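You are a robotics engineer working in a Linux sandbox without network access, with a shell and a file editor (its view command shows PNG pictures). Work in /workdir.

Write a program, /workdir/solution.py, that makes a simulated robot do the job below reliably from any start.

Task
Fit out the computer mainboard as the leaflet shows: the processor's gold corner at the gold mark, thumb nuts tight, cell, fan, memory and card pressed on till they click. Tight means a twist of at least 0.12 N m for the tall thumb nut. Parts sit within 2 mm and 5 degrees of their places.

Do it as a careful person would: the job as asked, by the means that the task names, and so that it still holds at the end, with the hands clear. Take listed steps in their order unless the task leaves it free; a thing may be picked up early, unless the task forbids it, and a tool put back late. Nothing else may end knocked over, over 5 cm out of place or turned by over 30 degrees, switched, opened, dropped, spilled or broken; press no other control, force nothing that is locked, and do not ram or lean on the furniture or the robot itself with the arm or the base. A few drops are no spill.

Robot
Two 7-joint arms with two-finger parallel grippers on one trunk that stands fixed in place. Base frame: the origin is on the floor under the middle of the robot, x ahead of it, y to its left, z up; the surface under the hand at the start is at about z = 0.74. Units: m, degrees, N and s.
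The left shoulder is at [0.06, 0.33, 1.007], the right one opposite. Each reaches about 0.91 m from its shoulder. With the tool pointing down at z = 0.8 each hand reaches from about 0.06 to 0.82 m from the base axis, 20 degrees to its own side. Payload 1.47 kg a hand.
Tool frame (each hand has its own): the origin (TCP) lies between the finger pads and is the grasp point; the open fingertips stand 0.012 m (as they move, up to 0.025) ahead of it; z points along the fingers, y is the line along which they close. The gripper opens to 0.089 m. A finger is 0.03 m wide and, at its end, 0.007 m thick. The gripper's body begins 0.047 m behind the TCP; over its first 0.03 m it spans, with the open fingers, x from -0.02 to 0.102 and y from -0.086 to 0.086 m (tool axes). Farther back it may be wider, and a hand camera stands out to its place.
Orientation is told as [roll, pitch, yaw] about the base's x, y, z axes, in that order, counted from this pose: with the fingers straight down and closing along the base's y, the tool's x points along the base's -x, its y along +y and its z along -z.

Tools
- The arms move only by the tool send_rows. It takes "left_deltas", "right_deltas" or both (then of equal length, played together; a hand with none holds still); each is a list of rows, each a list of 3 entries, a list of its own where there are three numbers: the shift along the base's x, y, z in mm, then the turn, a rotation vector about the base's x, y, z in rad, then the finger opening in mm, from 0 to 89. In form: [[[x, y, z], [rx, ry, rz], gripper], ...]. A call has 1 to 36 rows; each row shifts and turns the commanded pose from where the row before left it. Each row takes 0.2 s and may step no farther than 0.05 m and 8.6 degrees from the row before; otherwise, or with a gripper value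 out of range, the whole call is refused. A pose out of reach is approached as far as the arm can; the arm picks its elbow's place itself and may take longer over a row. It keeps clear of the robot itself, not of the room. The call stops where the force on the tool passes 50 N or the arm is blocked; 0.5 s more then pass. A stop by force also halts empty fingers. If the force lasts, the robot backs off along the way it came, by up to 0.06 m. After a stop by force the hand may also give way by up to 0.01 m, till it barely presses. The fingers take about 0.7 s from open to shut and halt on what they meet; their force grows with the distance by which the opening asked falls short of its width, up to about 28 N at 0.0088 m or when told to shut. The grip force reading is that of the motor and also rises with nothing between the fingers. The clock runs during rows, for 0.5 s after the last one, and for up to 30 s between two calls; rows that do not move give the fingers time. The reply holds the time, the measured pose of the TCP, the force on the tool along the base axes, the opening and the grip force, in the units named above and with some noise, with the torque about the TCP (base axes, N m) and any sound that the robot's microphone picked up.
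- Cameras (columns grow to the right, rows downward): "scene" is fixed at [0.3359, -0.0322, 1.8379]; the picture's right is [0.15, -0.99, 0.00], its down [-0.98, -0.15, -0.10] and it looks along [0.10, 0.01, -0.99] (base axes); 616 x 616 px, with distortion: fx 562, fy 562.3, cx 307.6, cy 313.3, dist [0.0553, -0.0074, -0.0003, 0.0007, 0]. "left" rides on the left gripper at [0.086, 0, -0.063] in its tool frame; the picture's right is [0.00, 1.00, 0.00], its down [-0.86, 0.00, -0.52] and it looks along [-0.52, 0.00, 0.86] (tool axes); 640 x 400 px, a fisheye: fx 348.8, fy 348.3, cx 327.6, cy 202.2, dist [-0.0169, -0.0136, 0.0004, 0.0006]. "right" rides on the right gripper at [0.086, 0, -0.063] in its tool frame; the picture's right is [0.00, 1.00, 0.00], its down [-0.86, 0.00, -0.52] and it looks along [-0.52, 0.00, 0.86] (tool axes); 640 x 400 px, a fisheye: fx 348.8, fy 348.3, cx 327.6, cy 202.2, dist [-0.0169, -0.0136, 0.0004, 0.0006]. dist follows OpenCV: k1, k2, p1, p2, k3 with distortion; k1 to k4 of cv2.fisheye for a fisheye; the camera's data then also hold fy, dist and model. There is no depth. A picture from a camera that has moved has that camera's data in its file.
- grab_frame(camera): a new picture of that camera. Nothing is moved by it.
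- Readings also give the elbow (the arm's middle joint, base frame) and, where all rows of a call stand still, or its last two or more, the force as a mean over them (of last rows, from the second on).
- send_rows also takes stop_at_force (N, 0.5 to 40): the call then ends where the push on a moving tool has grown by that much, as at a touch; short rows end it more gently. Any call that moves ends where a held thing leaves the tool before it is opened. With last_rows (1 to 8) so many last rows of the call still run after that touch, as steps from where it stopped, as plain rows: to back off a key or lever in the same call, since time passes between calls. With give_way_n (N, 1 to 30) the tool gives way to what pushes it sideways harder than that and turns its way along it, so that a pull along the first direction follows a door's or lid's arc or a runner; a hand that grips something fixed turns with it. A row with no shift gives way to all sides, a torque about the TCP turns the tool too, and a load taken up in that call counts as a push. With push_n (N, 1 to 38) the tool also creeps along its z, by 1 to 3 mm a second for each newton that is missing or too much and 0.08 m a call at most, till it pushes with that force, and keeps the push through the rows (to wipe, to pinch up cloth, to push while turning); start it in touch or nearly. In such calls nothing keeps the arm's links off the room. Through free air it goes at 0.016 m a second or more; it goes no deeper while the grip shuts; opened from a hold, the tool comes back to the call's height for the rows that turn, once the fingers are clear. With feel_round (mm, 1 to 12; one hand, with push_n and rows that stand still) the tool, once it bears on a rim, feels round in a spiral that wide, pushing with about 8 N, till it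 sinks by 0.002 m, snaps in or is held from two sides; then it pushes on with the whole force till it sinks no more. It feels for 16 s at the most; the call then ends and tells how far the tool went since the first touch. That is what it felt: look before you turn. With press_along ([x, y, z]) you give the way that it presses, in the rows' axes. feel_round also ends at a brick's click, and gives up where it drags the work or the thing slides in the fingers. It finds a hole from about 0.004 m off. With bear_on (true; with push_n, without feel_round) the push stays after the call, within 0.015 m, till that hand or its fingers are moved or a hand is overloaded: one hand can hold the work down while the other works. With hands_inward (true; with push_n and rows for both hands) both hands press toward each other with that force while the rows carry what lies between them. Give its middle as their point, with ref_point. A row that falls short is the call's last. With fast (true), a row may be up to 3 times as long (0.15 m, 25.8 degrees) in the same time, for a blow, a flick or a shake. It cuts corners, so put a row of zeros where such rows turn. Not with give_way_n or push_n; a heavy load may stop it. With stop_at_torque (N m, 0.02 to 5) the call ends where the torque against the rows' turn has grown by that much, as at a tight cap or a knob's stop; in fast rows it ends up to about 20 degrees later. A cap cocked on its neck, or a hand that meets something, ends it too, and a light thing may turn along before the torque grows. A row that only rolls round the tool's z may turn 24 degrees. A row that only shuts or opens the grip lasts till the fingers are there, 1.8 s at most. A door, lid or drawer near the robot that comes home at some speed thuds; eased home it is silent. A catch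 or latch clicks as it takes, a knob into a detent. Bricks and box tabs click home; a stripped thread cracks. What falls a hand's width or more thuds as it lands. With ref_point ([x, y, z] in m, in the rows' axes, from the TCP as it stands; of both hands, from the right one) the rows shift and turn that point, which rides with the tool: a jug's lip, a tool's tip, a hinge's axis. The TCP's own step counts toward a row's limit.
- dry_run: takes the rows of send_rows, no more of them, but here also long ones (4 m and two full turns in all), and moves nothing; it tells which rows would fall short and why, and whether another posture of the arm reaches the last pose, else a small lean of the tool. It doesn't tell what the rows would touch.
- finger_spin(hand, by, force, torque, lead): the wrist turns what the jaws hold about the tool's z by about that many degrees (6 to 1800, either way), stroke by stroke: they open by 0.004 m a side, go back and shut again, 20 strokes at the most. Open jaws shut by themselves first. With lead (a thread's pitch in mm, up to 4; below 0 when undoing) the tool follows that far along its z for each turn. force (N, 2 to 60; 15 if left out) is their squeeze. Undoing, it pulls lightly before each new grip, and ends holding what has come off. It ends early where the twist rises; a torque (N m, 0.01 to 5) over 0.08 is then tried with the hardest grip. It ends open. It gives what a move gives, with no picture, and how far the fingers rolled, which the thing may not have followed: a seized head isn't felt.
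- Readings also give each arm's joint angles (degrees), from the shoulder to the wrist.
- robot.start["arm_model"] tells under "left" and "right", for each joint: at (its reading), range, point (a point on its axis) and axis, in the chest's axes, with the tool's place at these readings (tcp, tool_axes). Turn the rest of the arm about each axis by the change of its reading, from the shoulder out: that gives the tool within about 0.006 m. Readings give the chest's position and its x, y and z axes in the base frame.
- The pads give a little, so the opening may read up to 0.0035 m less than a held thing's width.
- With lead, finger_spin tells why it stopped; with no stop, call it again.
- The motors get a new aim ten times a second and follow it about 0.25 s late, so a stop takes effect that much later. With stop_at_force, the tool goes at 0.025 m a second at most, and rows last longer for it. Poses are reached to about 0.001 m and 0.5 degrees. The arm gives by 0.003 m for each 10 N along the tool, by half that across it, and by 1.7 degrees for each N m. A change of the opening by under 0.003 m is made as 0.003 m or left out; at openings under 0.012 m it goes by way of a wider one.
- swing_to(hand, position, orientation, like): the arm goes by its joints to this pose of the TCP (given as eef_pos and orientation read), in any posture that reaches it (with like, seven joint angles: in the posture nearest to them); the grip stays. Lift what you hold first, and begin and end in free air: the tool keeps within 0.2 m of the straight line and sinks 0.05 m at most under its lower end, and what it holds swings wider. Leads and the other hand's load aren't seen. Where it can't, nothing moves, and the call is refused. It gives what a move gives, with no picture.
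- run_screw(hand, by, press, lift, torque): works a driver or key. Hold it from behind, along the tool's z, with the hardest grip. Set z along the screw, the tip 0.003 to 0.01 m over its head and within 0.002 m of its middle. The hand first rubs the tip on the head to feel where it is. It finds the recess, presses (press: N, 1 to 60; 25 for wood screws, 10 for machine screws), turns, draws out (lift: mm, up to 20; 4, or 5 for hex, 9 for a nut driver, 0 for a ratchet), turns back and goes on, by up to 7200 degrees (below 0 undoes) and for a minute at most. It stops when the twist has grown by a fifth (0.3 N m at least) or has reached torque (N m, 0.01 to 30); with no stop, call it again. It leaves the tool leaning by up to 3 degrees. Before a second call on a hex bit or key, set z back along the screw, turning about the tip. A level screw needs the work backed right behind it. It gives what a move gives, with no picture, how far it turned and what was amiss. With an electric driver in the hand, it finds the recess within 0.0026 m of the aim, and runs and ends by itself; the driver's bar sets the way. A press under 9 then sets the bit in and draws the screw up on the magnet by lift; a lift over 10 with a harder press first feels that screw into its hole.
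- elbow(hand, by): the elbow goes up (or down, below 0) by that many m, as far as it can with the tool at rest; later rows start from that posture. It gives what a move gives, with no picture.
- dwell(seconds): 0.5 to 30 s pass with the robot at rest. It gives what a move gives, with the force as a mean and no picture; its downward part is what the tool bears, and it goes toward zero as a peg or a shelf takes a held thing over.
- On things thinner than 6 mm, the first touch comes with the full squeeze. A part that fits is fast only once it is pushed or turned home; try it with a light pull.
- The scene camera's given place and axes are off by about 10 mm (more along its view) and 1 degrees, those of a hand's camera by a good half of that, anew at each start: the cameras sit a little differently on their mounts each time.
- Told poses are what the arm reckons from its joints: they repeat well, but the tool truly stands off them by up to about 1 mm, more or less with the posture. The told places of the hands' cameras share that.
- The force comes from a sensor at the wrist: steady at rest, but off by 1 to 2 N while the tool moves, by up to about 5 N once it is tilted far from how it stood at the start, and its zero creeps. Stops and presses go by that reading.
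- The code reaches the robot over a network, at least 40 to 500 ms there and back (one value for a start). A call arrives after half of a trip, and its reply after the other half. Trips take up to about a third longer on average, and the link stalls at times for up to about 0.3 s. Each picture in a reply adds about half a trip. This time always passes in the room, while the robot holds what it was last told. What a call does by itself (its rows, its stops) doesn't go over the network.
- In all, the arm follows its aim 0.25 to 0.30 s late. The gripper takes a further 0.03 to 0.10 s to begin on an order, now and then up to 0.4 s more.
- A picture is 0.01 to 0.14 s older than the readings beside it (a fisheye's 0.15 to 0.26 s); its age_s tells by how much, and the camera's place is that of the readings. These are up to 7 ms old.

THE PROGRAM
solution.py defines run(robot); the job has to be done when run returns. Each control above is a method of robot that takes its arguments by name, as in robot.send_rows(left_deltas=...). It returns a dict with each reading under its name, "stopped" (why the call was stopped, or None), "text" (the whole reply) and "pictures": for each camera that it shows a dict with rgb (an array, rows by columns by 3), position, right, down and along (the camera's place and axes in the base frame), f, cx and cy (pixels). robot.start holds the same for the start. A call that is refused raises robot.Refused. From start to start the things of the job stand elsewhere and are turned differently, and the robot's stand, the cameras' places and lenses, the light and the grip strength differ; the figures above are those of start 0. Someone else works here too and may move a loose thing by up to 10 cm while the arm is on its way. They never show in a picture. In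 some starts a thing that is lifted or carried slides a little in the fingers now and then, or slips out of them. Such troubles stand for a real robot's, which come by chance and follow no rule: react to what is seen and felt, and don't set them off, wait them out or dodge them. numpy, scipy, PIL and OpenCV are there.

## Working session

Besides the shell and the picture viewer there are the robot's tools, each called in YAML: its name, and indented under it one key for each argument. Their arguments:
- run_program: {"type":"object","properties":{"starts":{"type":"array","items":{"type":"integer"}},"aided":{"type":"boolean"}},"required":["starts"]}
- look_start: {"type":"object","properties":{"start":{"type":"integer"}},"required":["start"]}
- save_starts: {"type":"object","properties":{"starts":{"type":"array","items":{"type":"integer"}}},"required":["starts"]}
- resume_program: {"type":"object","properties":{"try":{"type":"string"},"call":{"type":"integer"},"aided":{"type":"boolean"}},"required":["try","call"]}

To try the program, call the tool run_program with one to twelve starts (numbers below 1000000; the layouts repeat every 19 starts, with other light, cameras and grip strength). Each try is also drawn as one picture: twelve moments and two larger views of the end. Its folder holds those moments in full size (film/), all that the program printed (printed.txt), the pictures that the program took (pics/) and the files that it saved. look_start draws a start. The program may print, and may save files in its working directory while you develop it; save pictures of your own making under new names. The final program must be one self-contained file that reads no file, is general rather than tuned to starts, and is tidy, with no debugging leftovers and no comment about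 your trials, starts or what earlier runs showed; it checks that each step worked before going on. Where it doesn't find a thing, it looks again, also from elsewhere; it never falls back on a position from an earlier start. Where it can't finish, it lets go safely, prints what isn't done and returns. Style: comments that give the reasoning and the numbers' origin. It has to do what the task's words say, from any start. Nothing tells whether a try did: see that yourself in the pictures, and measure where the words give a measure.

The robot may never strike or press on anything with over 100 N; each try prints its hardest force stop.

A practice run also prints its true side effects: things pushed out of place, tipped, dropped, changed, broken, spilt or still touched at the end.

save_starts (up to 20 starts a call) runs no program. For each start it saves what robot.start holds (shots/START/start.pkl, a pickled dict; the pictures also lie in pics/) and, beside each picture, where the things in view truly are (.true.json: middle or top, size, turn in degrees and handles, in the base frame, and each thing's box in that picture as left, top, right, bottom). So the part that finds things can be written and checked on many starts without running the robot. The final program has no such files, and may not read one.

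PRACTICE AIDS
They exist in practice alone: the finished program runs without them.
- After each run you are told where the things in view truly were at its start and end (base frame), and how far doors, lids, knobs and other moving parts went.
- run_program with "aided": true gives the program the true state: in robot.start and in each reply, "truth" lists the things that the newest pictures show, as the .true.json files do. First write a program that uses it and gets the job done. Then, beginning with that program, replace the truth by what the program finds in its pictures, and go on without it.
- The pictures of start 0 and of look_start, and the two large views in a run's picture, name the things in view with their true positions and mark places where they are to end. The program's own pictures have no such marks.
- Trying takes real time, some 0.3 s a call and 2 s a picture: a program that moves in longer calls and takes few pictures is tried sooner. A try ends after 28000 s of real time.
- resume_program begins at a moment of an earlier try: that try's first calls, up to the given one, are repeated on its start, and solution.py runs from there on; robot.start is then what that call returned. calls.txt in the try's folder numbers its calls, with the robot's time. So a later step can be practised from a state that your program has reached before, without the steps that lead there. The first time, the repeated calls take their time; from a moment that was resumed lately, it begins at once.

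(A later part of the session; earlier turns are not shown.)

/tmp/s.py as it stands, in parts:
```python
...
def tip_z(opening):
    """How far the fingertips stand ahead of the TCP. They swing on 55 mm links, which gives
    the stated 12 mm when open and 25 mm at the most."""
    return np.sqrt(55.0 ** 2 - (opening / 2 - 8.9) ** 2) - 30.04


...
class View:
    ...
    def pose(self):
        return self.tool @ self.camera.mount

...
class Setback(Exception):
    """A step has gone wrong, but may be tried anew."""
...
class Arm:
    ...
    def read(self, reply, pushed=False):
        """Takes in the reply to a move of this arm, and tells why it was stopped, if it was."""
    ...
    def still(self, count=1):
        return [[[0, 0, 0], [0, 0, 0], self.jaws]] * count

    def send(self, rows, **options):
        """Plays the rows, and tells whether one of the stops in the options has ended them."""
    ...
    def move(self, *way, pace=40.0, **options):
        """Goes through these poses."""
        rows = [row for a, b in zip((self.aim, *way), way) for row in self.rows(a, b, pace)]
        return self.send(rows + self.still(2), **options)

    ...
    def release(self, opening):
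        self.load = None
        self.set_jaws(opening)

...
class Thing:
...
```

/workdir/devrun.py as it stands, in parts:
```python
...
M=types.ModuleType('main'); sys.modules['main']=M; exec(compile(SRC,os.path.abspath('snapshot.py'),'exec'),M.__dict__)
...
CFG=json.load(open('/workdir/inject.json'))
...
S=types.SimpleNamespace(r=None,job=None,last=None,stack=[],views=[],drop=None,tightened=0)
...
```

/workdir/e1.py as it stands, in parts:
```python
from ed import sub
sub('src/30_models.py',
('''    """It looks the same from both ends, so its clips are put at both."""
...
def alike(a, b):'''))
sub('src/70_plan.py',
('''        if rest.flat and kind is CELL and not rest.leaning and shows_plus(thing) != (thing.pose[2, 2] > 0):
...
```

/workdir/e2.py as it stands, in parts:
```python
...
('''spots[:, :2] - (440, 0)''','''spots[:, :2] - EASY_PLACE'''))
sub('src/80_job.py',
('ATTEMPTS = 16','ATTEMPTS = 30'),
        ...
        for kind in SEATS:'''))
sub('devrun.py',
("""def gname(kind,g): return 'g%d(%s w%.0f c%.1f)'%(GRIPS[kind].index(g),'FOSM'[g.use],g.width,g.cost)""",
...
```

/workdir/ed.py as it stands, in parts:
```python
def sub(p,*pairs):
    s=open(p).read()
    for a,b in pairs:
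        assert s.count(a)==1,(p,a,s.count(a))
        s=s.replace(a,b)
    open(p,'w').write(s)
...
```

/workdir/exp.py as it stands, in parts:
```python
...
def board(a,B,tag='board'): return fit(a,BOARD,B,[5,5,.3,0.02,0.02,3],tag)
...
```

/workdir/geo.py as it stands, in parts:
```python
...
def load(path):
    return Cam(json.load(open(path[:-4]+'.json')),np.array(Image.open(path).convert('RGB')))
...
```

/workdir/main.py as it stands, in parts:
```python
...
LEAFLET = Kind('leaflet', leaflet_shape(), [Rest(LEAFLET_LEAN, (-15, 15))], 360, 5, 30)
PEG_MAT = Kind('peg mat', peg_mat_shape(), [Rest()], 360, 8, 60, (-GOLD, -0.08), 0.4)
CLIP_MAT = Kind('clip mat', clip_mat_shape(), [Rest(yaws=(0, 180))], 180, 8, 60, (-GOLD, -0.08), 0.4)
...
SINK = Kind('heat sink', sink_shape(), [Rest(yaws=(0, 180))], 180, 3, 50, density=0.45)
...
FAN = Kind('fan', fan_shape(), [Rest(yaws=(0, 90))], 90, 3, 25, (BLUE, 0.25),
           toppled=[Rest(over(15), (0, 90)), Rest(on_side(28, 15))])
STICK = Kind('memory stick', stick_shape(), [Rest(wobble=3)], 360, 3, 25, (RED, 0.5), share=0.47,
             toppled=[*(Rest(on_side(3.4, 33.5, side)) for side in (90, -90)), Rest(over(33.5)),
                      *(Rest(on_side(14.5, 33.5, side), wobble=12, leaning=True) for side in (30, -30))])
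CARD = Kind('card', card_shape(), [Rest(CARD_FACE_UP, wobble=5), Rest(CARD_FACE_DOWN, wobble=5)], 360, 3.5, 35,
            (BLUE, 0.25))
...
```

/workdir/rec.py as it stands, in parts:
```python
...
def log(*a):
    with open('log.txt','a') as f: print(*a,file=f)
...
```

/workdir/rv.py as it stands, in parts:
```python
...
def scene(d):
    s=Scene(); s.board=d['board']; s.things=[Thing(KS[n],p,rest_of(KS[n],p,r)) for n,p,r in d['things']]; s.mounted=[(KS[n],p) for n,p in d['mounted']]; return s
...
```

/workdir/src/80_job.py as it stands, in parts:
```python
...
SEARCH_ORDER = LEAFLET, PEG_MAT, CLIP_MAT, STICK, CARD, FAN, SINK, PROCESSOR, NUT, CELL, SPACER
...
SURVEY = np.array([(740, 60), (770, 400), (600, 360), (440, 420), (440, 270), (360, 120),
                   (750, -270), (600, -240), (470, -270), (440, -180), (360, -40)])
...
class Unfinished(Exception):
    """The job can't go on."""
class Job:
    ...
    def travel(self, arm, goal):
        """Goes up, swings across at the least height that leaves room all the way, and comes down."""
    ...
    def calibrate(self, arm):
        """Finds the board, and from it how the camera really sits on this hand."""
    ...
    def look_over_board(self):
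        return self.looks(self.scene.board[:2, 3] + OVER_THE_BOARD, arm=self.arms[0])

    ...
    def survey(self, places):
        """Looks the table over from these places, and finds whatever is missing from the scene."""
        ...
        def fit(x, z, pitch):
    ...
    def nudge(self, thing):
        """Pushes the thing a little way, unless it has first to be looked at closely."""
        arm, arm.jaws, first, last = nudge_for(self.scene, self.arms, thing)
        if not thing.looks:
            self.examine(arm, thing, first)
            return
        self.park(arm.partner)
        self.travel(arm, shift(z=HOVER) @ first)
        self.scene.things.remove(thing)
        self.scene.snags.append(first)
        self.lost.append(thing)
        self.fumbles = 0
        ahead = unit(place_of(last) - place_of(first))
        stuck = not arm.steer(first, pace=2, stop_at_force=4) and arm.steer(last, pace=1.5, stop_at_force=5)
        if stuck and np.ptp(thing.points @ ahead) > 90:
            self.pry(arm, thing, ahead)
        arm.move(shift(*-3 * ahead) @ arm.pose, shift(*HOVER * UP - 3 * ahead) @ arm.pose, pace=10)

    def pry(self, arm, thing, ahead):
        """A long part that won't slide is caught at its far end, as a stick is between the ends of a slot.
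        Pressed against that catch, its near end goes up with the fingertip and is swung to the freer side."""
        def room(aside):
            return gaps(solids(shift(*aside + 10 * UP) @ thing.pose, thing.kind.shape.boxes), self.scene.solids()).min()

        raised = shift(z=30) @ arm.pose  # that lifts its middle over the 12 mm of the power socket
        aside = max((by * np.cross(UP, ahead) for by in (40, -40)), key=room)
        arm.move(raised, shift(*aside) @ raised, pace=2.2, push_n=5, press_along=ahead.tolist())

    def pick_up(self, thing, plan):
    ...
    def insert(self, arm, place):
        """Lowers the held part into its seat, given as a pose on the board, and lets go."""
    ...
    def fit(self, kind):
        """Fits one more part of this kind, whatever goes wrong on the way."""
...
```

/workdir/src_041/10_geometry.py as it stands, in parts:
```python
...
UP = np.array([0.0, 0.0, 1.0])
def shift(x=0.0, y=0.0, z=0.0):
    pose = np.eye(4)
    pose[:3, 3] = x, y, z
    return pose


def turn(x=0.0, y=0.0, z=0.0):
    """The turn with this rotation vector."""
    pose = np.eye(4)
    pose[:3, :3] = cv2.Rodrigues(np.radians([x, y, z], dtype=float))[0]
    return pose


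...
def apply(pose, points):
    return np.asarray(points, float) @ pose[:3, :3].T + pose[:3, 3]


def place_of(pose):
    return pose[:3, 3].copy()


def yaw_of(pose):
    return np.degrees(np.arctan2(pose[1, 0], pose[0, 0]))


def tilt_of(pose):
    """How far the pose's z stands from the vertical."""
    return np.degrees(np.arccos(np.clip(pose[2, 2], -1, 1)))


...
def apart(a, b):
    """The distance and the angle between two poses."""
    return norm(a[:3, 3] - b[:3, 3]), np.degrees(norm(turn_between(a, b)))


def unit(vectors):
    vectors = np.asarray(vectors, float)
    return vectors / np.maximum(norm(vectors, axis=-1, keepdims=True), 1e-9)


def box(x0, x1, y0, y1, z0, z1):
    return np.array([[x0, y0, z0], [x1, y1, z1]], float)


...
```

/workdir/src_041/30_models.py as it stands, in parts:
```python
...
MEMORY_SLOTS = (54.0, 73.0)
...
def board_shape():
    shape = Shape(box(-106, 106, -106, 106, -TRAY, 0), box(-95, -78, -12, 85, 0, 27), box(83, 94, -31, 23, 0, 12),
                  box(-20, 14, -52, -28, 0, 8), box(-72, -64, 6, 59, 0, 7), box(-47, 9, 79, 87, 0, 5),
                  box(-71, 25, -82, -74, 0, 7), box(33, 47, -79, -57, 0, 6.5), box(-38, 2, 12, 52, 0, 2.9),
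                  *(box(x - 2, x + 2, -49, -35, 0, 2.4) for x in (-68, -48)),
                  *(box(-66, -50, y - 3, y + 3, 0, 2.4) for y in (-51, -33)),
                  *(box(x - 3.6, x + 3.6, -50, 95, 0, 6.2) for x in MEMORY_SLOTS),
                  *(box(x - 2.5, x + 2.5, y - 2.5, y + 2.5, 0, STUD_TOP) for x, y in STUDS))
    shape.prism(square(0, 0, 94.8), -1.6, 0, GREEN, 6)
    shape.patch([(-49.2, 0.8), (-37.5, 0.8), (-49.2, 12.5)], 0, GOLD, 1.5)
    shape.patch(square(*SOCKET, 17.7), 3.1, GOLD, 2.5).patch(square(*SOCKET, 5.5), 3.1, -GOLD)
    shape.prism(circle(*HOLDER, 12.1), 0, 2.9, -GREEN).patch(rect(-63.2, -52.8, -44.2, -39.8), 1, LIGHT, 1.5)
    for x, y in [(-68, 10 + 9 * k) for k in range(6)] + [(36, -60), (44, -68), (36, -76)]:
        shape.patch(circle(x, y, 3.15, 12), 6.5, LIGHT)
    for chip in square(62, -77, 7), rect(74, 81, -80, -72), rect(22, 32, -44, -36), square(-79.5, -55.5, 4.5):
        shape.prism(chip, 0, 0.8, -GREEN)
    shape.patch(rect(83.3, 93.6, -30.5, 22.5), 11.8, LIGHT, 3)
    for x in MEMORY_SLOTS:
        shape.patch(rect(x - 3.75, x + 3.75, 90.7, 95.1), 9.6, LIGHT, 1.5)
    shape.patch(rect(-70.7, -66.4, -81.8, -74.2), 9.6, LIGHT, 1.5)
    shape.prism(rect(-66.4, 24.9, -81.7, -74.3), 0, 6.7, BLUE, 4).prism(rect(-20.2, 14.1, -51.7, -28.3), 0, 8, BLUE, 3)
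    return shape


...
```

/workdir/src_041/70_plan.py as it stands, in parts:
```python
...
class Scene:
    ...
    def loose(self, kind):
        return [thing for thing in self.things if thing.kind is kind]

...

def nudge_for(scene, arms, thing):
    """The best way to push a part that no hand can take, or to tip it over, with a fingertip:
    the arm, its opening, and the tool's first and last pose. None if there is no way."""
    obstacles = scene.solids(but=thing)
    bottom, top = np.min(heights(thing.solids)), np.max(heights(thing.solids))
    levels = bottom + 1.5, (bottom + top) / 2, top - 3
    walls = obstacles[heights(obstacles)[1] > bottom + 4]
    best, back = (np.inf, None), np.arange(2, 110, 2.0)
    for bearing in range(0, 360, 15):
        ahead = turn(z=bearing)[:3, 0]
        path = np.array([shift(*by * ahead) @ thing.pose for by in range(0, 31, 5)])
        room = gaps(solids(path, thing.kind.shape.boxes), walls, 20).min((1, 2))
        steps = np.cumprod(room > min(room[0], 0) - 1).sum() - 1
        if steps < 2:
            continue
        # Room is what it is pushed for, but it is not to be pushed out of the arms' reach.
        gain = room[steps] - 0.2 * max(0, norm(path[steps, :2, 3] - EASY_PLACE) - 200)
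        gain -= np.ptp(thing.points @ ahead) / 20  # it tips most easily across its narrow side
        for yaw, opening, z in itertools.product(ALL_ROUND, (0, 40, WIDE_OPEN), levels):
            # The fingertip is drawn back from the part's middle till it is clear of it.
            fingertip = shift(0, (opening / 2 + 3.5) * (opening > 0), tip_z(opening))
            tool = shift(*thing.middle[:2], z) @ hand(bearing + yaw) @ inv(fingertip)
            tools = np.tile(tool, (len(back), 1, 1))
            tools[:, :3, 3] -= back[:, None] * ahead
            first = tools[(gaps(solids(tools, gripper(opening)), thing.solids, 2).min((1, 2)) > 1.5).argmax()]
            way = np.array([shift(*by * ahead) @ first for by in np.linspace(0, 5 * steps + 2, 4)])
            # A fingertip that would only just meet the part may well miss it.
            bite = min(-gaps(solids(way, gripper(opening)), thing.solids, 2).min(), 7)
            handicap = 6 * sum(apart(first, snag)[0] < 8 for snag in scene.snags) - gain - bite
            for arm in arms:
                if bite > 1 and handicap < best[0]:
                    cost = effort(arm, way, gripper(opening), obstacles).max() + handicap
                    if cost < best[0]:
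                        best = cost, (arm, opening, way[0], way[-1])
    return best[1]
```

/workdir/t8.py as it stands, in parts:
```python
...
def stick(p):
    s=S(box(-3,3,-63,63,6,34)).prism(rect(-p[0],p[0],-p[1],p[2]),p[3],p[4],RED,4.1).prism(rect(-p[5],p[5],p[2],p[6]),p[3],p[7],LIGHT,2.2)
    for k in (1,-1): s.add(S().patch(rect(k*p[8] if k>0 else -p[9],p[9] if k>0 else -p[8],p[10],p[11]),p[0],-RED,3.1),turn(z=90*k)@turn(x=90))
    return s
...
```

```bash
cd /workdir; cp -r src src_043; python3 - <<'E'
from ed import *
sub('src/30_models.py',("""                  *(box(x - 3.6, x + 3.6, -50, 95, 0, 6.2) for x in MEMORY_SLOTS),
""","""                  *(box(x - 3.6, x + 3.6, -50, 95, 0, 6.2) for x in MEMORY_SLOTS),
                  *(box(x - 3.6, x + 3.6, y - 2.2, y + 2.2, 0, 9.6) for x in MEMORY_SLOTS for y in (-48.5, 92.8)),
"""))
sub('src/70_plan.py',("""def nudge_for(scene, arms, thing):
""","""def is_long(thing, ahead):
    \"\"\"Whether the thing lies lengthwise in this direction, as only a stick or the card can.\"\"\"
    return np.ptp(thing.points @ ahead) > 90 and abs(thing.pose[:3, :2].T @ ahead).max() > 0.99


def nudge_for(scene, arms, thing):
"""),
("    for bearing in range(0, 360, 15):\n        ahead = turn(z=bearing)[:3, 0]\n","    for bearing in np.arange(0, 360, 15) + yaw_of(thing.pose @ turn(z=90)):\n        ahead = turn(z=bearing)[:3, 0]\n"),
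("""        if steps < 2:
            continue
""","""        if steps < 2 and not is_long(thing, ahead):  # what is long can still be pried
            continue
        steps = max(steps, 2)
"""),
("""            handicap = 6 * sum(apart(first, snag)[0] < 8 for snag in scene.snags) - gain - bite
""","""            handicap = 6 * sum(apart(first, snag)[0] < 8 for snag in scene.snags) - gain - bite
            handicap += 3 * (yaw % 180 == 0)  # its narrow side slides off more easily
"""))
sub('src/80_job.py',("if stuck and np.ptp(thing.points @ ahead) > 90:","if stuck and is_long(thing, ahead):"),
("""        raised = shift(z=30) @ arm.pose  # that lifts its middle over the 12 mm of the power socket
        aside = max((by * np.cross(UP, ahead) for by in (40, -40)), key=room)
        arm.move(raised, shift(*aside) @ raised, pace=2.2, push_n=5, press_along=ahead.tolist())
""","""        raised = shift(z=36) @ arm.aim  # that lifts its middle well over the 12 mm of the power socket
        aside = max((by * np.cross(UP, ahead) for by in (42, -42)), key=room)
        # The still rows let the push build up before the fingertip rises.
        rows = arm.still(8) + arm.rows(arm.aim, raised, 3) + arm.rows(raised, shift(*aside) @ raised, 3)
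        arm.send(rows, push_n=6, press_along=ahead.tolist())
"""))
s=open('devrun.py').read()
s+='''
if 'wedge' in CFG:
    S.wedges=list(CFG['wedge'][START%len(CFG['wedge'])]); S.t0=time.time(); M.PERCHES=(4,16,24); real_insert=Job.insert
    def staged(j,arm,place):
        if arm.load.kind is STICK and j.scene.mounted and S.wedges:
            x,z,tilt=S.wedges.pop(0)
            tool=j.scene.board@shift(x,21.4,z)@turn(y=tilt)@shift(*-place[:3,3])@place@inv(arm.load.pose)
            j.travel(arm,shift(z=30)@tool); arm.move(tool,pace=3,stop_at_force=5); log('@ DROP staged',x,z,tilt)
            j.lost.append(arm.held); arm.release(30); arm.move(shift(z=50)@arm.pose)
            raise Setback('staged')
        return real_insert(j,arm,place)
    Job.insert=staged
    free_hands=Job.free_hands
    def timed(j):
        if time.time()-S.t0>CFG['limit'] and not getattr(S,'over',0): S.over=1; raise Unfinished('time')
        free_hands(j)
    Job.free_hands=timed
    def work(j):
        for arm in reversed(j.arms): j.calibrate(arm)
        M.SEARCH_ORDER=(LEAFLET,PEG_MAT,CLIP_MAT,STICK,CARD,FAN,SINK); j.survey(SURVEY)
        for mat in j.scene.loose(CLIP_MAT):
            if sum(apply(inv(mat.pose), stick.middle)[0] for stick in j.scene.loose(STICK)) < 0: mat.pose = mat.pose @ turn(z=180)
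        j.board_views=j.look_over_board(); a,b=j.free[STICK]
        missing=Job.missing; Job.missing=lambda j,k: (2-len(j.scene.mounted))>len(j.scene.loose(k)) if k is STICK else missing(j,k)
        j.free[STICK]=[a]; j.fit(STICK); j.free[STICK]=[b]; j.fit(STICK)
    Job.work=work
'''
open('devrun.py','w').write(s)
E
python3 build.py /tmp/chk.py; grep -n "def yaw_of" -A3 src/10_geometry.py; grep -n "ALL_ROUND =" src/*; grep -n "def stick_shape" -A10 src/30_models.py;  grep -n "def card_shape" -A8 src/30_models.py; cat wrapper.py; cmp wrapper.py solution.py
cat > /tmp/t.py <<'E'
import sys; sys.path.insert(0,'/tmp')
import importlib.util,pickle,time,numpy as np
np.set_printoptions(precision=1,suppress=True)
sp=importlib.util.spec_from_file_location('chk','/tmp/chk.py'); M=importlib.util.module_from_spec(sp); sp.loader.exec_module(M); globals().update(vars(M))
for run in '041_start303','041_start286':
    D='/workdir/runs/'+run; R=[]
    with open(D+'/views.pkl','rb') as f:
        while True:
            try: R.append(pickle.load(f))
            except EOFError: break
    class Rb: pass
    rb=Rb(); rb.start=pickle.load(open(D+'/start.pkl','rb')); rb.start['pictures']={}
    K={k.name:k for k in SEARCH_ORDER}; last=None
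    for d in R:
        st=[t for t in d['things'] if t[0]=='memory stick']
        if 'nudge' in d['stack'] and len(st)==1 and (last is None or apart(st[0][1],last)[0]>3):
            last=st[0][1]; j=Job(rb); j.scene.board=d['board']; j.scene.mounted=[(K[n],p) for n,p in d['mounted']]
            j.scene.things=[Thing(K[n],p,(K[n].rests+K[n].fallen+K[n].propped)[r]) for n,p,r in d['things']]
            t=j.scene.loose(STICK)[0]; B=inv(j.scene.board); print(run,d['n'],place_of(B@t.pose),tilt_of(t.pose))
            for k in range(4):
                r=nudge_for(j.scene,j.arms,t)
                if not r: print('none'); break
                arm,o,a,b=r; ah=unit(place_of(b)-place_of(a)); print('  ',arm.name,o,'tip',apply(B@a,[0,(o/2+3.5)*(o>0),tip_z(o)]),'ahead',(B[:3,:3]@ah).round(2)*100,'broad',abs(a[:3,1]@ah).round(1),'long',is_long(t,ah),'len %.0f'%norm(place_of(b)-place_of(a))); j.scene.snags.append(a)
E
timeout 200 python3 /tmp/t.py
```

```text
unused: []
longest line 120 lines 2347 over 120: 0
50:def yaw_of(pose):
51-    return np.degrees(np.arctan2(pose[1, 0], pose[0, 0]))
52-
53-
src/60_grips.py:74:ALONG_X, ALONG_Y, ALL_ROUND = (0, 180), (90, 270), (0, 90, 180, 270)
91:def stick_shape():
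92-    shape = Shape(box(-3.4, 3.4, -63.5, 63.5, 9.3, 33.5), box(-0.7, 0.7, -66.5, 66.5, 0, 12))
93-    shape.prism(rect(-3.3, 3.3, -63.4, 51.8), 9.4, 33.3, RED, 4)
94-    shape.prism(rect(-3.4, 3.4, 51.8, 63.4), 9.3, 33.5, LIGHT, 1.5)
95-    face = Shape().patch(rect(-30, 30, 15.5, 27.9), 3.4, -RED, 3).patch(rect(-64.7, 64.7, 0.5, 3.5), 0.7, GOLD, 5)
96-    return shape.add(face, turn(z=90) @ turn(x=90)).add(face, turn(z=-90) @ turn(x=90))
97-
98-
99-def card_shape():
100-    """Drawn as it lies on its back, with the gold edge on y = 0, and then stood up."""
101-    cooler, port = box(-9.6, 26.2, -48.2, -20.3, 0, 8.5), box(-55.7, -37.9, -39.2, -22.1, 0, 13.1)
99:def card_shape():
100-    """Drawn as it lies on its back, with the gold edge on y = 0, and then stood up."""
101-    cooler, port = box(-9.6, 26.2, -48.2, -20.3, 0, 8.5), box(-55.7, -37.9, -39.2, -22.1, 0, 13.1)
102-    bracket = box(-57.3, -55.8, -62, -10, -1.3, 15.4)
103-    flat = Shape(box(-56, 42.1, -52.4, -10, -0.8, 0.8), box(-42.1, 42.1, -10, 0, -0.8, 0.8), cooler, port, bracket)
104-    flat.prism([(-56, -52.4), (42.1, -52.4), (42.1, 0), (-42.1, 0), (-42.1, -10), (-56, -10)], -0.8, 0.8, BLUE, 3)
105-    flat.prism(rect(-9.6, 26.2, -48.2, -20.3), 0.8, 8.5, -BLUE, 3)
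106-    flat.prism(rect(-29.7, -18.1, -26, -16.4), 0.8, 2.4, -BLUE)
107-    flat.patch(rect(-55.7, -37.9, -39.2, -22.1), 13.1, LIGHT).patch(rect(-57.3, -55.8, -62, -10), 15.4, LIGHT, 3)
import sys; sys.path.insert(0,'/workdir')
from devrun import run
041_start303 1637 [84.7 20.1  0.7] 45.807615104257614
   left 0 tip [ 72.8 -62.   13.3] ahead [ -0. 100.  -0.] broad 0.0 long True len 12
   right 0 tip [ 92.4 -53.4  13.3] ahead [-26.  97.  -0.] broad 1.0 long False len 12
   left 88.0 tip [ 72.8 -62.   13.3] ahead [ -0. 100.  -0.] broad 0.0 long True len 12
   right 40 tip [ 72.8 -62.   13.3] ahead [ -0. 100.  -0.] broad 0.0 long True len 12
041_start286 916 [90.4 22.2 11.2] 88.2213197923626
   right 40 tip [ 73.5 108.1   8.7] ahead [   0. -100.   -0.] broad 0.0 long True len 32
   right 88.0 tip [ 73.5 108.1   8.7] ahead [   0. -100.   -0.] broad 0.0 long True len 32
   right 0 tip [73.5 98.1 11.9] ahead [   0. -100.   -0.] broad 1.0 long True len 32
   right 40 tip [73.5 96.1 11.9] ahead [   0. -100.   -0.] broad 1.0 long True len 32
041_start286 948 [90.2 19.1 13.9] 98.8530699795303
   right 40 tip [ 73.8 105.2  12.9] ahead [  -0. -100.   -0.] broad 0.0 long True len 12
   right 88.0 tip [ 73.8 105.2  12.9] ahead [  -0. -100.   -0.] broad 0.0 long True len 12
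   right 0 tip [ 73.8 105.2  12.9] ahead [  -0. -100.   -0.] broad 0.0 long True len 12
   right 0 tip [73.8 95.2 12.9] ahead [  -0. -100.   -0.] broad 1.0 long True len 12
041_start286 1187 [96.2 16.9 19.6] 109.7918467849783
   right 0 tip [ 89.8 102.4  12.8] ahead [-11. -99.  -0.] broad 1.0 long True len 12
   right 40 tip [89.4 98.4 12.8] ahead [-11. -99.  -0.] broad 1.0 long True len 12
   right 88.0 tip [80.7 20.9 12.7] ahead [-11. -99.  -0.] broad 1.0 long True len 12
   right 0 tip [88.9 94.4 20.3] ahead [-11. -99.  -0.] broad 1.0 long True len 12
```

```bash
cd /workdir; echo '{"p":0,"skip":1,"limit":660,"wedge":[[[82,15,-25],[68,16,22],[81,13,-20],[68,16,22]],[[68,16,22],[82,15,-25],[70,14,25],[81,13,-20]]]}' > inject.json
```

```text
(no output)
```

run_program:
  starts: [286,303]
  aided: true

```text
start 286: the program ran to its end; ended at 678 s after 325 calls; force stops 0; side effects: none; picture: runs/044_start286/film.png
truly, at the start (base frame, m): computer mainboard middle [0.618, -0.035, 0.761], turned -90.0 degrees; processor middle [0.56, 0.155, 0.753], turned -90.0 degrees; finned heat sink middle [0.431, -0.222, 0.759], turned 128.0 degrees; nylon spacer middle [0.453, 0.045, 0.746], turned -147.0 degrees; nylon spacer middle [0.478, 0.338, 0.746], turned -2.0 degrees; nylon spacer middle [0.773, 0.194, 0.746], turned -116.0 degrees; nylon spacer middle [0.468, 0.218, 0.746], turned -69.0 degrees; coin cell middle [0.56, 0.24, 0.753], turned -90.0 degrees; tall thumb nut middle [0.67, 0.281, 0.752], turned 67.0 degrees; tall thumb nut middle [0.706, 0.185, 0.752], turned -69.0 degrees; tall thumb nut middle [0.739, 0.154, 0.75], turned 8.0 degrees; tall thumb nut middle [0.755, 0.077, 0.748], turned -136.0 degrees; square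 fan middle [0.499, -0.342, 0.747], turned -21.0 degrees; memory stick middle [0.69, -0.194, 0.761], turned -89.0 degrees; memory stick middle [0.69, -0.236, 0.761], turned -89.0 degrees; network card middle [0.645, -0.441, 0.748], turned 170.0 degrees
truly, at the end (base frame, m): computer mainboard middle [0.618, -0.035, 0.761], turned -90.0 degrees; processor middle [0.56, 0.155, 0.753], turned -90.0 degrees; finned heat sink middle [0.431, -0.222, 0.759], turned 128.0 degrees; nylon spacer middle [0.453, 0.045, 0.746], turned -147.0 degrees; nylon spacer middle [0.478, 0.338, 0.746], turned -2.0 degrees; nylon spacer middle [0.773, 0.194, 0.746], turned -116.0 degrees; nylon spacer middle [0.468, 0.218, 0.746], turned -69.0 degrees; coin cell middle [0.56, 0.24, 0.753], turned -90.0 degrees; tall thumb nut middle [0.67, 0.281, 0.752], turned 67.0 degrees; tall thumb nut middle [0.706, 0.185, 0.752], turned -69.0 degrees; tall thumb nut middle [0.739, 0.154, 0.75], turned 8.0 degrees; tall thumb nut middle [0.755, 0.077, 0.748], turned -136.0 degrees; square fan middle [0.499, -0.342, 0.747], turned -21.0 degrees; memory stick middle [0.64, -0.085, 0.774], turned -90.0 degrees; memory stick middle [0.64, -0.104, 0.768], turned -90.0 degrees; network card middle [0.645, -0.441, 0.748], turned 170.0 degrees

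start 303: the program ran to its end; ended at 905 s after 392 calls; force stops 0; side effects: none; picture: runs/044_start303/film.png
truly, at the start (base frame, m): computer mainboard middle [0.643, 0.056, 0.761], turned -94.0 degrees; processor middle [0.56, 0.255, 0.753], turned -90.0 degrees; finned heat sink middle [0.461, -0.172, 0.759], turned -163.0 degrees; nylon spacer middle [0.483, 0.421, 0.746], turned -123.0 degrees; nylon spacer middle [0.456, 0.249, 0.746], turned -30.0 degrees; nylon spacer middle [0.45, 0.145, 0.746], turned 86.0 degrees; nylon spacer middle [0.753, 0.245, 0.746], turned -159.0 degrees; coin cell middle [0.56, 0.34, 0.753], turned -90.0 degrees; tall thumb nut middle [0.785, 0.361, 0.748], turned 136.0 degrees; tall thumb nut middle [0.733, 0.31, 0.749], turned -164.0 degrees; tall thumb nut middle [0.696, 0.286, 0.766], turned 90.0 degrees; tall thumb nut middle [0.649, 0.259, 0.752], turned -76.0 degrees; square fan middle [0.418, -0.287, 0.747], turned 102.0 degrees; memory stick middle [0.683, -0.106, 0.761], turned -90.0 degrees; memory stick middle [0.683, -0.148, 0.761], turned -90.0 degrees; network card middle [0.814, -0.298, 0.748], turned -151.0 degrees
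truly, at the end (base frame, m): computer mainboard middle [0.643, 0.056, 0.761], turned -94.0 degrees; processor middle [0.56, 0.255, 0.753], turned -90.0 degrees; finned heat sink middle [0.461, -0.172, 0.759], turned -163.0 degrees; nylon spacer middle [0.483, 0.421, 0.746], turned -123.0 degrees; nylon spacer middle [0.456, 0.249, 0.746], turned -30.0 degrees; nylon spacer middle [0.45, 0.145, 0.746], turned 86.0 degrees; nylon spacer middle [0.753, 0.245, 0.746], turned -159.0 degrees; coin cell middle [0.56, 0.34, 0.753], turned -90.0 degrees; tall thumb nut middle [0.785, 0.361, 0.748], turned 136.0 degrees; tall thumb nut middle [0.733, 0.31, 0.749], turned -164.0 degrees; tall thumb nut middle [0.696, 0.286, 0.766], turned 90.0 degrees; tall thumb nut middle [0.649, 0.259, 0.752], turned -76.0 degrees; square fan middle [0.418, -0.287, 0.747], turned 102.0 degrees; memory stick middle [0.662, 0.003, 0.774], turned -94.0 degrees; memory stick middle [0.416, 0.079, 0.743], turned -159.0 degrees; network card middle [0.814, -0.298, 0.748], turned -151.0 degrees
```

```bash
cd /workdir; for r in 044_start286 044_start303; do echo == $r; sed -n '/DONE memory/,$p' runs/$r/log.txt | grep "^@\|'stop_at_force': 5}.*FORCE\|push_n" | grep -v "^@ load\|^@ board\|^@ nudge\|^@ seek\|PRINT\|slid?" | sed 's/ q \[.*//' | cut -c1-200; done
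```

```text
== 044_start286
@ DONE memory stick
@ PLAN memory stick [ 692.9 -236.7  761.3] right g66(F w7 c0.5)   cost 6.3 to [73.  21.4  1. ] 0s 01:56:31
@ pick_up
@ examine memory stick [ 690.4 -235.6  744.5] yaw -89.3 tilt 2.3 share 0.73 ev 115 rest 0 TRUE-mid [-0.4  0.3 -0.3] tilt 3 yaw -89.0 moved [-2.5  0.4  0. ] 2s
@ setback the memory stick lies otherwise than it seemed
@ PLAN memory stick [ 690.4 -236.3  761.3] right g44(F w7 c0.5)   cost 5.6 to [73.  21.4  1. ] 0s 01:56:36
@ pick_up
@ examine memory stick [ 690.6 -235.6  745. ] yaw -89.3 tilt 2.4 share 0.68 ev 210 rest 0 TRUE-mid [-0.6  0.3 -0.8] tilt 3 yaw -89.0 moved [ 0.2 -0.   0.5] 3s
@ hold True 6.8 of 6.8 [-0.4  0.  -0.2]
@ DROP staged 82 15 -25
@ release [82.4 21.3 15.1] yaw 0.3 tilt 24.8
@ setback staged
@ find_on_board memory stick False 24s
@ find memory stick False 0s
@ find_on_board memory stick False 35s
@ survey 11
@ find memory stick False 0s
@ find_on_board memory stick False 23s
@ survey 11
@ find memory stick False 0s
@ find_on_board memory stick False 51s
@ survey 11
@ find memory stick False 0s
@ GIVEUP memory stick no memory stick was found
@ END left: {'processor': 1, 'cell': 1, 'spacer': 4, 'heat sink': 1, 'thumb nut': 4, 'fan': 1, 'card': 1} calls 325 387 s wall, 167 s cpu 242 MB
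== 044_start303
@ DONE memory stick
@ PLAN memory stick [ 682.8 -147.8  762.5] right g44(F w7 c0.5)   cost 5.6 to [73.  21.4  1. ] 0s 01:56:41
@ pick_up
@ examine memory stick [ 683.5 -147.3  743.6] yaw -89.8 tilt 2.3 share 0.71 ev 119 rest 0 TRUE-mid [-0.4 -0.1  0.7] tilt 3 yaw -90.0 moved [ 0.5 -0.1 -2.2] 2s
@ hold True 6.8 of 6.8 [-0.1  0.  -0.1]
@ DROP staged 68 16 22
@ release [68.  21.7 15.8] yaw 0.1 tilt 22.1
@ setback staged
@ note True memory stick [665.3  -9.6 764.7] yaw -94.2 tilt 71.0 share 0.91 ev 255 rest 11B TRUE-mid [ 0.5  0.2 -0.2] tilt 72 yaw -95.0
@ find_on_board memory stick True 43s
@ PLAN NUDGE memory stick [665.3  -9.6 764.7] yaw -94.2 tilt 71.0 share 0.91 ev 255 rest 11B TRUE-mid [ 0.5  0.2 -0.2] tilt 72 yaw -95.0 1s
@ examine memory stick [666.1  -9.6 764. ] yaw -93.5 tilt 72.9 share 0.79 ev 308 rest 8B TRUE-mid [-0.4  0.4  1.1] tilt 72 yaw -95.0 moved [ 0.9 -0.2 -1.2] 2s
@ PLAN NUDGE memory stick [666.1  -9.6 764. ] yaw -93.5 tilt 72.9 share 0.79 ev 308 rest 8B TRUE-mid [-0.4  0.4  1.1] tilt 72 yaw -95.0 1s
@ note True memory stick [664.9  -6.9 764.9] yaw -94.3 tilt 73.2 share 0.91 ev 244 rest 8B TRUE-mid [ 1.3  0.8 -0.7] tilt 73 yaw -94.0
@ find_on_board memory stick True 51s
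@ PLAN NUDGE memory stick [664.9  -6.9 764.9] yaw -94.3 tilt 73.2 share 0.91 ev 244 rest 8B TRUE-mid [ 1.3  0.8 -0.7] tilt 73 yaw -94.0 1s
@ examine memory stick [665.7  -7.  763.8] yaw -94.7 tilt 74.1 share 0.80 ev 295 rest 8B TRUE-mid [0.5 0.9 0.6] tilt 73 yaw -94.0 moved [ 0.9 -0.1 -1.3] 3s
@ reconsider
@ reconsidered ['memory stick [665.7  -7.  763.8] yaw -94.7 tilt 74.1 share 0.80 ev 295 rest 8B TRUE-mid [0.5 0.9 0.6] tilt 73 yaw -94.0']
@ PLAN NUDGE memory stick [665.7  -7.  763.8] yaw -94.7 tilt 74.1 share 0.80 ev 295 rest 8B TRUE-mid [0.5 0.9 0.6] tilt 73 yaw -94.0 1s
@ note True memory stick [659.9  -3.6 762.1] yaw -95.6 tilt 68.7 share 0.93 ev 217 rest 11B TRUE-mid [ 0.5  0.1 -0.2] tilt 72 yaw -96.0
@ find_on_board memory stick True 44s
@ PLAN NUDGE memory stick [659.9  -3.6 762.1] yaw -95.6 tilt 68.7 share 0.93 ev 217 rest 11B TRUE-mid [ 0.5  0.1 -0.2] tilt 72 yaw -96.0 1s
@ examine memory stick [660.5  -3.1 764.4] yaw -95.5 tilt 72.2 share 0.88 ev 334 rest 11B TRUE-mid [ 0.1 -0.1 -1.5] tilt 72 yaw -96.0 moved [0.5 0.2 1.3] 3s
@ PLAN NUDGE memory stick [660.5  -3.1 764.4] yaw -95.5 tilt 72.2 share 0.88 ev 334 rest 11B TRUE-mid [ 0.1 -0.1 -1.5] tilt 72 yaw -96.0 1s
@ note True memory stick [660.6  -1.  763.5] yaw -93.5 tilt 74.3 share 0.93 ev 195 rest 8B TRUE-mid [ 0.6  0.1 -0. ] tilt 73 yaw -94.0
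@ find_on_board memory stick True 26s
@ PLAN NUDGE memory stick [660.6  -1.  763.5] yaw -93.5 tilt 74.3 share 0.93 ev 195 rest 8B TRUE-mid [ 0.6  0.1 -0. ] tilt 73 yaw -94.0 1s
@ examine memory stick [660.4  -1.4 762.7] yaw -94.2 tilt 72.0 share 0.93 ev 285 rest 8B TRUE-mid [0.7 0.3 0.1] tilt 73 yaw -94.0 moved [-0.1 -0.2 -0.1] 3s
@ PLAN NUDGE memory stick [660.4  -1.4 762.7] yaw -94.2 tilt 72.0 share 0.93 ev 285 rest 8B TRUE-mid [0.7 0.3 0.1] tilt 73 yaw -94.0 1s
#273 t=599 L send_ 24 rows [32.1 -2.1  0.7] 0deg g40.0 {'stop_at_force': 5} -> [582.6, 11.4, 792.1] [-0.1, -0.1, 176.0] F [-0.7, -0.1, -0.3] T [0.0, -0.14, -0.01] o40.0 0.1
@ PRY left [ 1.  -0.1  0. ]
#274 t=607 L send_ 34 rows [ -2.9 -41.9  36. ] 0deg g40.0 {'push_n': 6, 'press_along': [0.9976802537051492, -0.06807430768527178, 0.0]} -> [597.6, -32.1, 827.5] [-0.1, -0.1, 176.0] F [-0.3, 0.1, -0.5]
@ note True memory stick [661.2 -19.  770.6] yaw -98.2 tilt 82.6 share 0.97 ev 294 rest 8B TRUE-mid [ 1.2  0.2 -0.8] tilt 82 yaw -98.0
@ find_on_board memory stick True 55s
@ PLAN memory stick [664.8 -35.2 772.8] left g94(O w34 c1.3) > g44(F w7 c0.5)  cost 11.8 to [73.  21.4  1. ] 0s 02:02:20
@ pick_up
@ examine memory stick [661.4 -19.3 769.9] yaw -97.4 tilt 82.1 share 0.92 ev 479 rest 8B TRUE-mid [ 1.   0.5 -0.2] tilt 82 yaw -98.0 moved [ 0.2 -0.3 -0.6] 4s
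@ hold True 34.1 of 33.5 [ 0.4  0.  -1.9]
@ hand_over
@ hold True 6.8 of 6.8 [-0.1  0.   0.5]
@ release [  61.2 -200.4   52.3] yaw -21.0 tilt 45.2
@ DROP staged 82 15 -25
@ release [98.6 -4.6 35.4] yaw -0.1 tilt 25.1
@ setback staged
@ note True memory stick [631.  -36.3 771.3] yaw 63.0 tilt 95.4 share 0.92 ev 254 rest 9B TRUE-mid [ 0.4  0.7 -0.7] tilt 95 yaw 59.0
@ find_on_board memory stick True 48s
@ reconsider
@ reconsidered ['memory stick [631.  -36.3 771.3] yaw 63.0 tilt 95.4 share 0.92 ev 254 rest 9B TRUE-mid [ 0.4  0.7 -0.7] tilt 95 yaw 59.0']
@ PLAN memory stick [632.6 -19.7 769.7] left g152(M w34 c1.3)  STAGE cost 28.7 to [  80.9 -210.   -12.8] 8s 02:04:01
@ pick_up
@ examine memory stick [631.1 -36.4 771.1] yaw 62.5 tilt 95.6 share 0.89 ev 352 rest 9B TRUE-mid [ 0.4  0.8 -0.4] tilt 95 yaw 59.0 moved [ 0.1 -0.1 -0.2] 3s
@ hold False 23.2 of 33.5 
@ release 
@ setback the fingers did not get hold of the memory stick
@ note True memory stick [631.9 -36.9 770.9] yaw 71.1 tilt 96.6 share 0.88 ev 234 rest 9B TRUE-mid [1.1 0.2 0.1] tilt 96 yaw 69.0
@ find_on_board memory stick True 26s
@ PLAN memory stick [632.9 -20.2 768.9] left CLUTCH(M w34 c3.4)  STAGE cost 20.1 to [  85.  -198.9   -7. ] 9s 02:04:56
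@ pick_up
@ examine memory stick [631.9 -36.8 771.1] yaw 70.6 tilt 97.0 share 0.88 ev 327 rest 9B TRUE-mid [ 1.1  0.2 -0. ] tilt 96 yaw 69.0 moved [-0.   0.   0.1] 3s
@ hold True 34.1 of 33.7 [ 0.7  0.  -1.1]
@ put_down
@ release [  85.7 -197.7  -10.8] yaw 167.0 tilt 96.5
@ note True memory stick [440.  -16.8 744.6] yaw -102.7 tilt 89.9 share 0.76 ev 158 rest 3 TRUE-mid [ 0.9  0.1 -1.6] tilt 90 yaw -139.0
@ PLAN memory stick [441.1  -0.1 744.6] right g168(O w34 c0.0) > g50(F w7 c1.2)  cost 7.4 to [73.  21.4  1. ] 1s 02:05:26
@ pick_up
@ examine memory stick [440.8 -16.6 743.6] yaw -5.3 tilt 90.0 share 0.71 ev 279 rest 3 TRUE-mid [ 0.1 -0.2 -0.6] tilt 90 yaw -139.0 moved [ 0.8  0.3 -1. ] 5s
@ hold False 23.9 of 33.5 
@ release 
@ setback the fingers did not get hold of the memory stick
@ GIVEUP memory stick time
@ END left: {'processor': 1, 'cell': 1, 'spacer': 4, 'heat sink': 1, 'thumb nut': 4, 'fan': 1, 'card': 1} calls 392 672 s wall, 379 s cpu 251 MB
```

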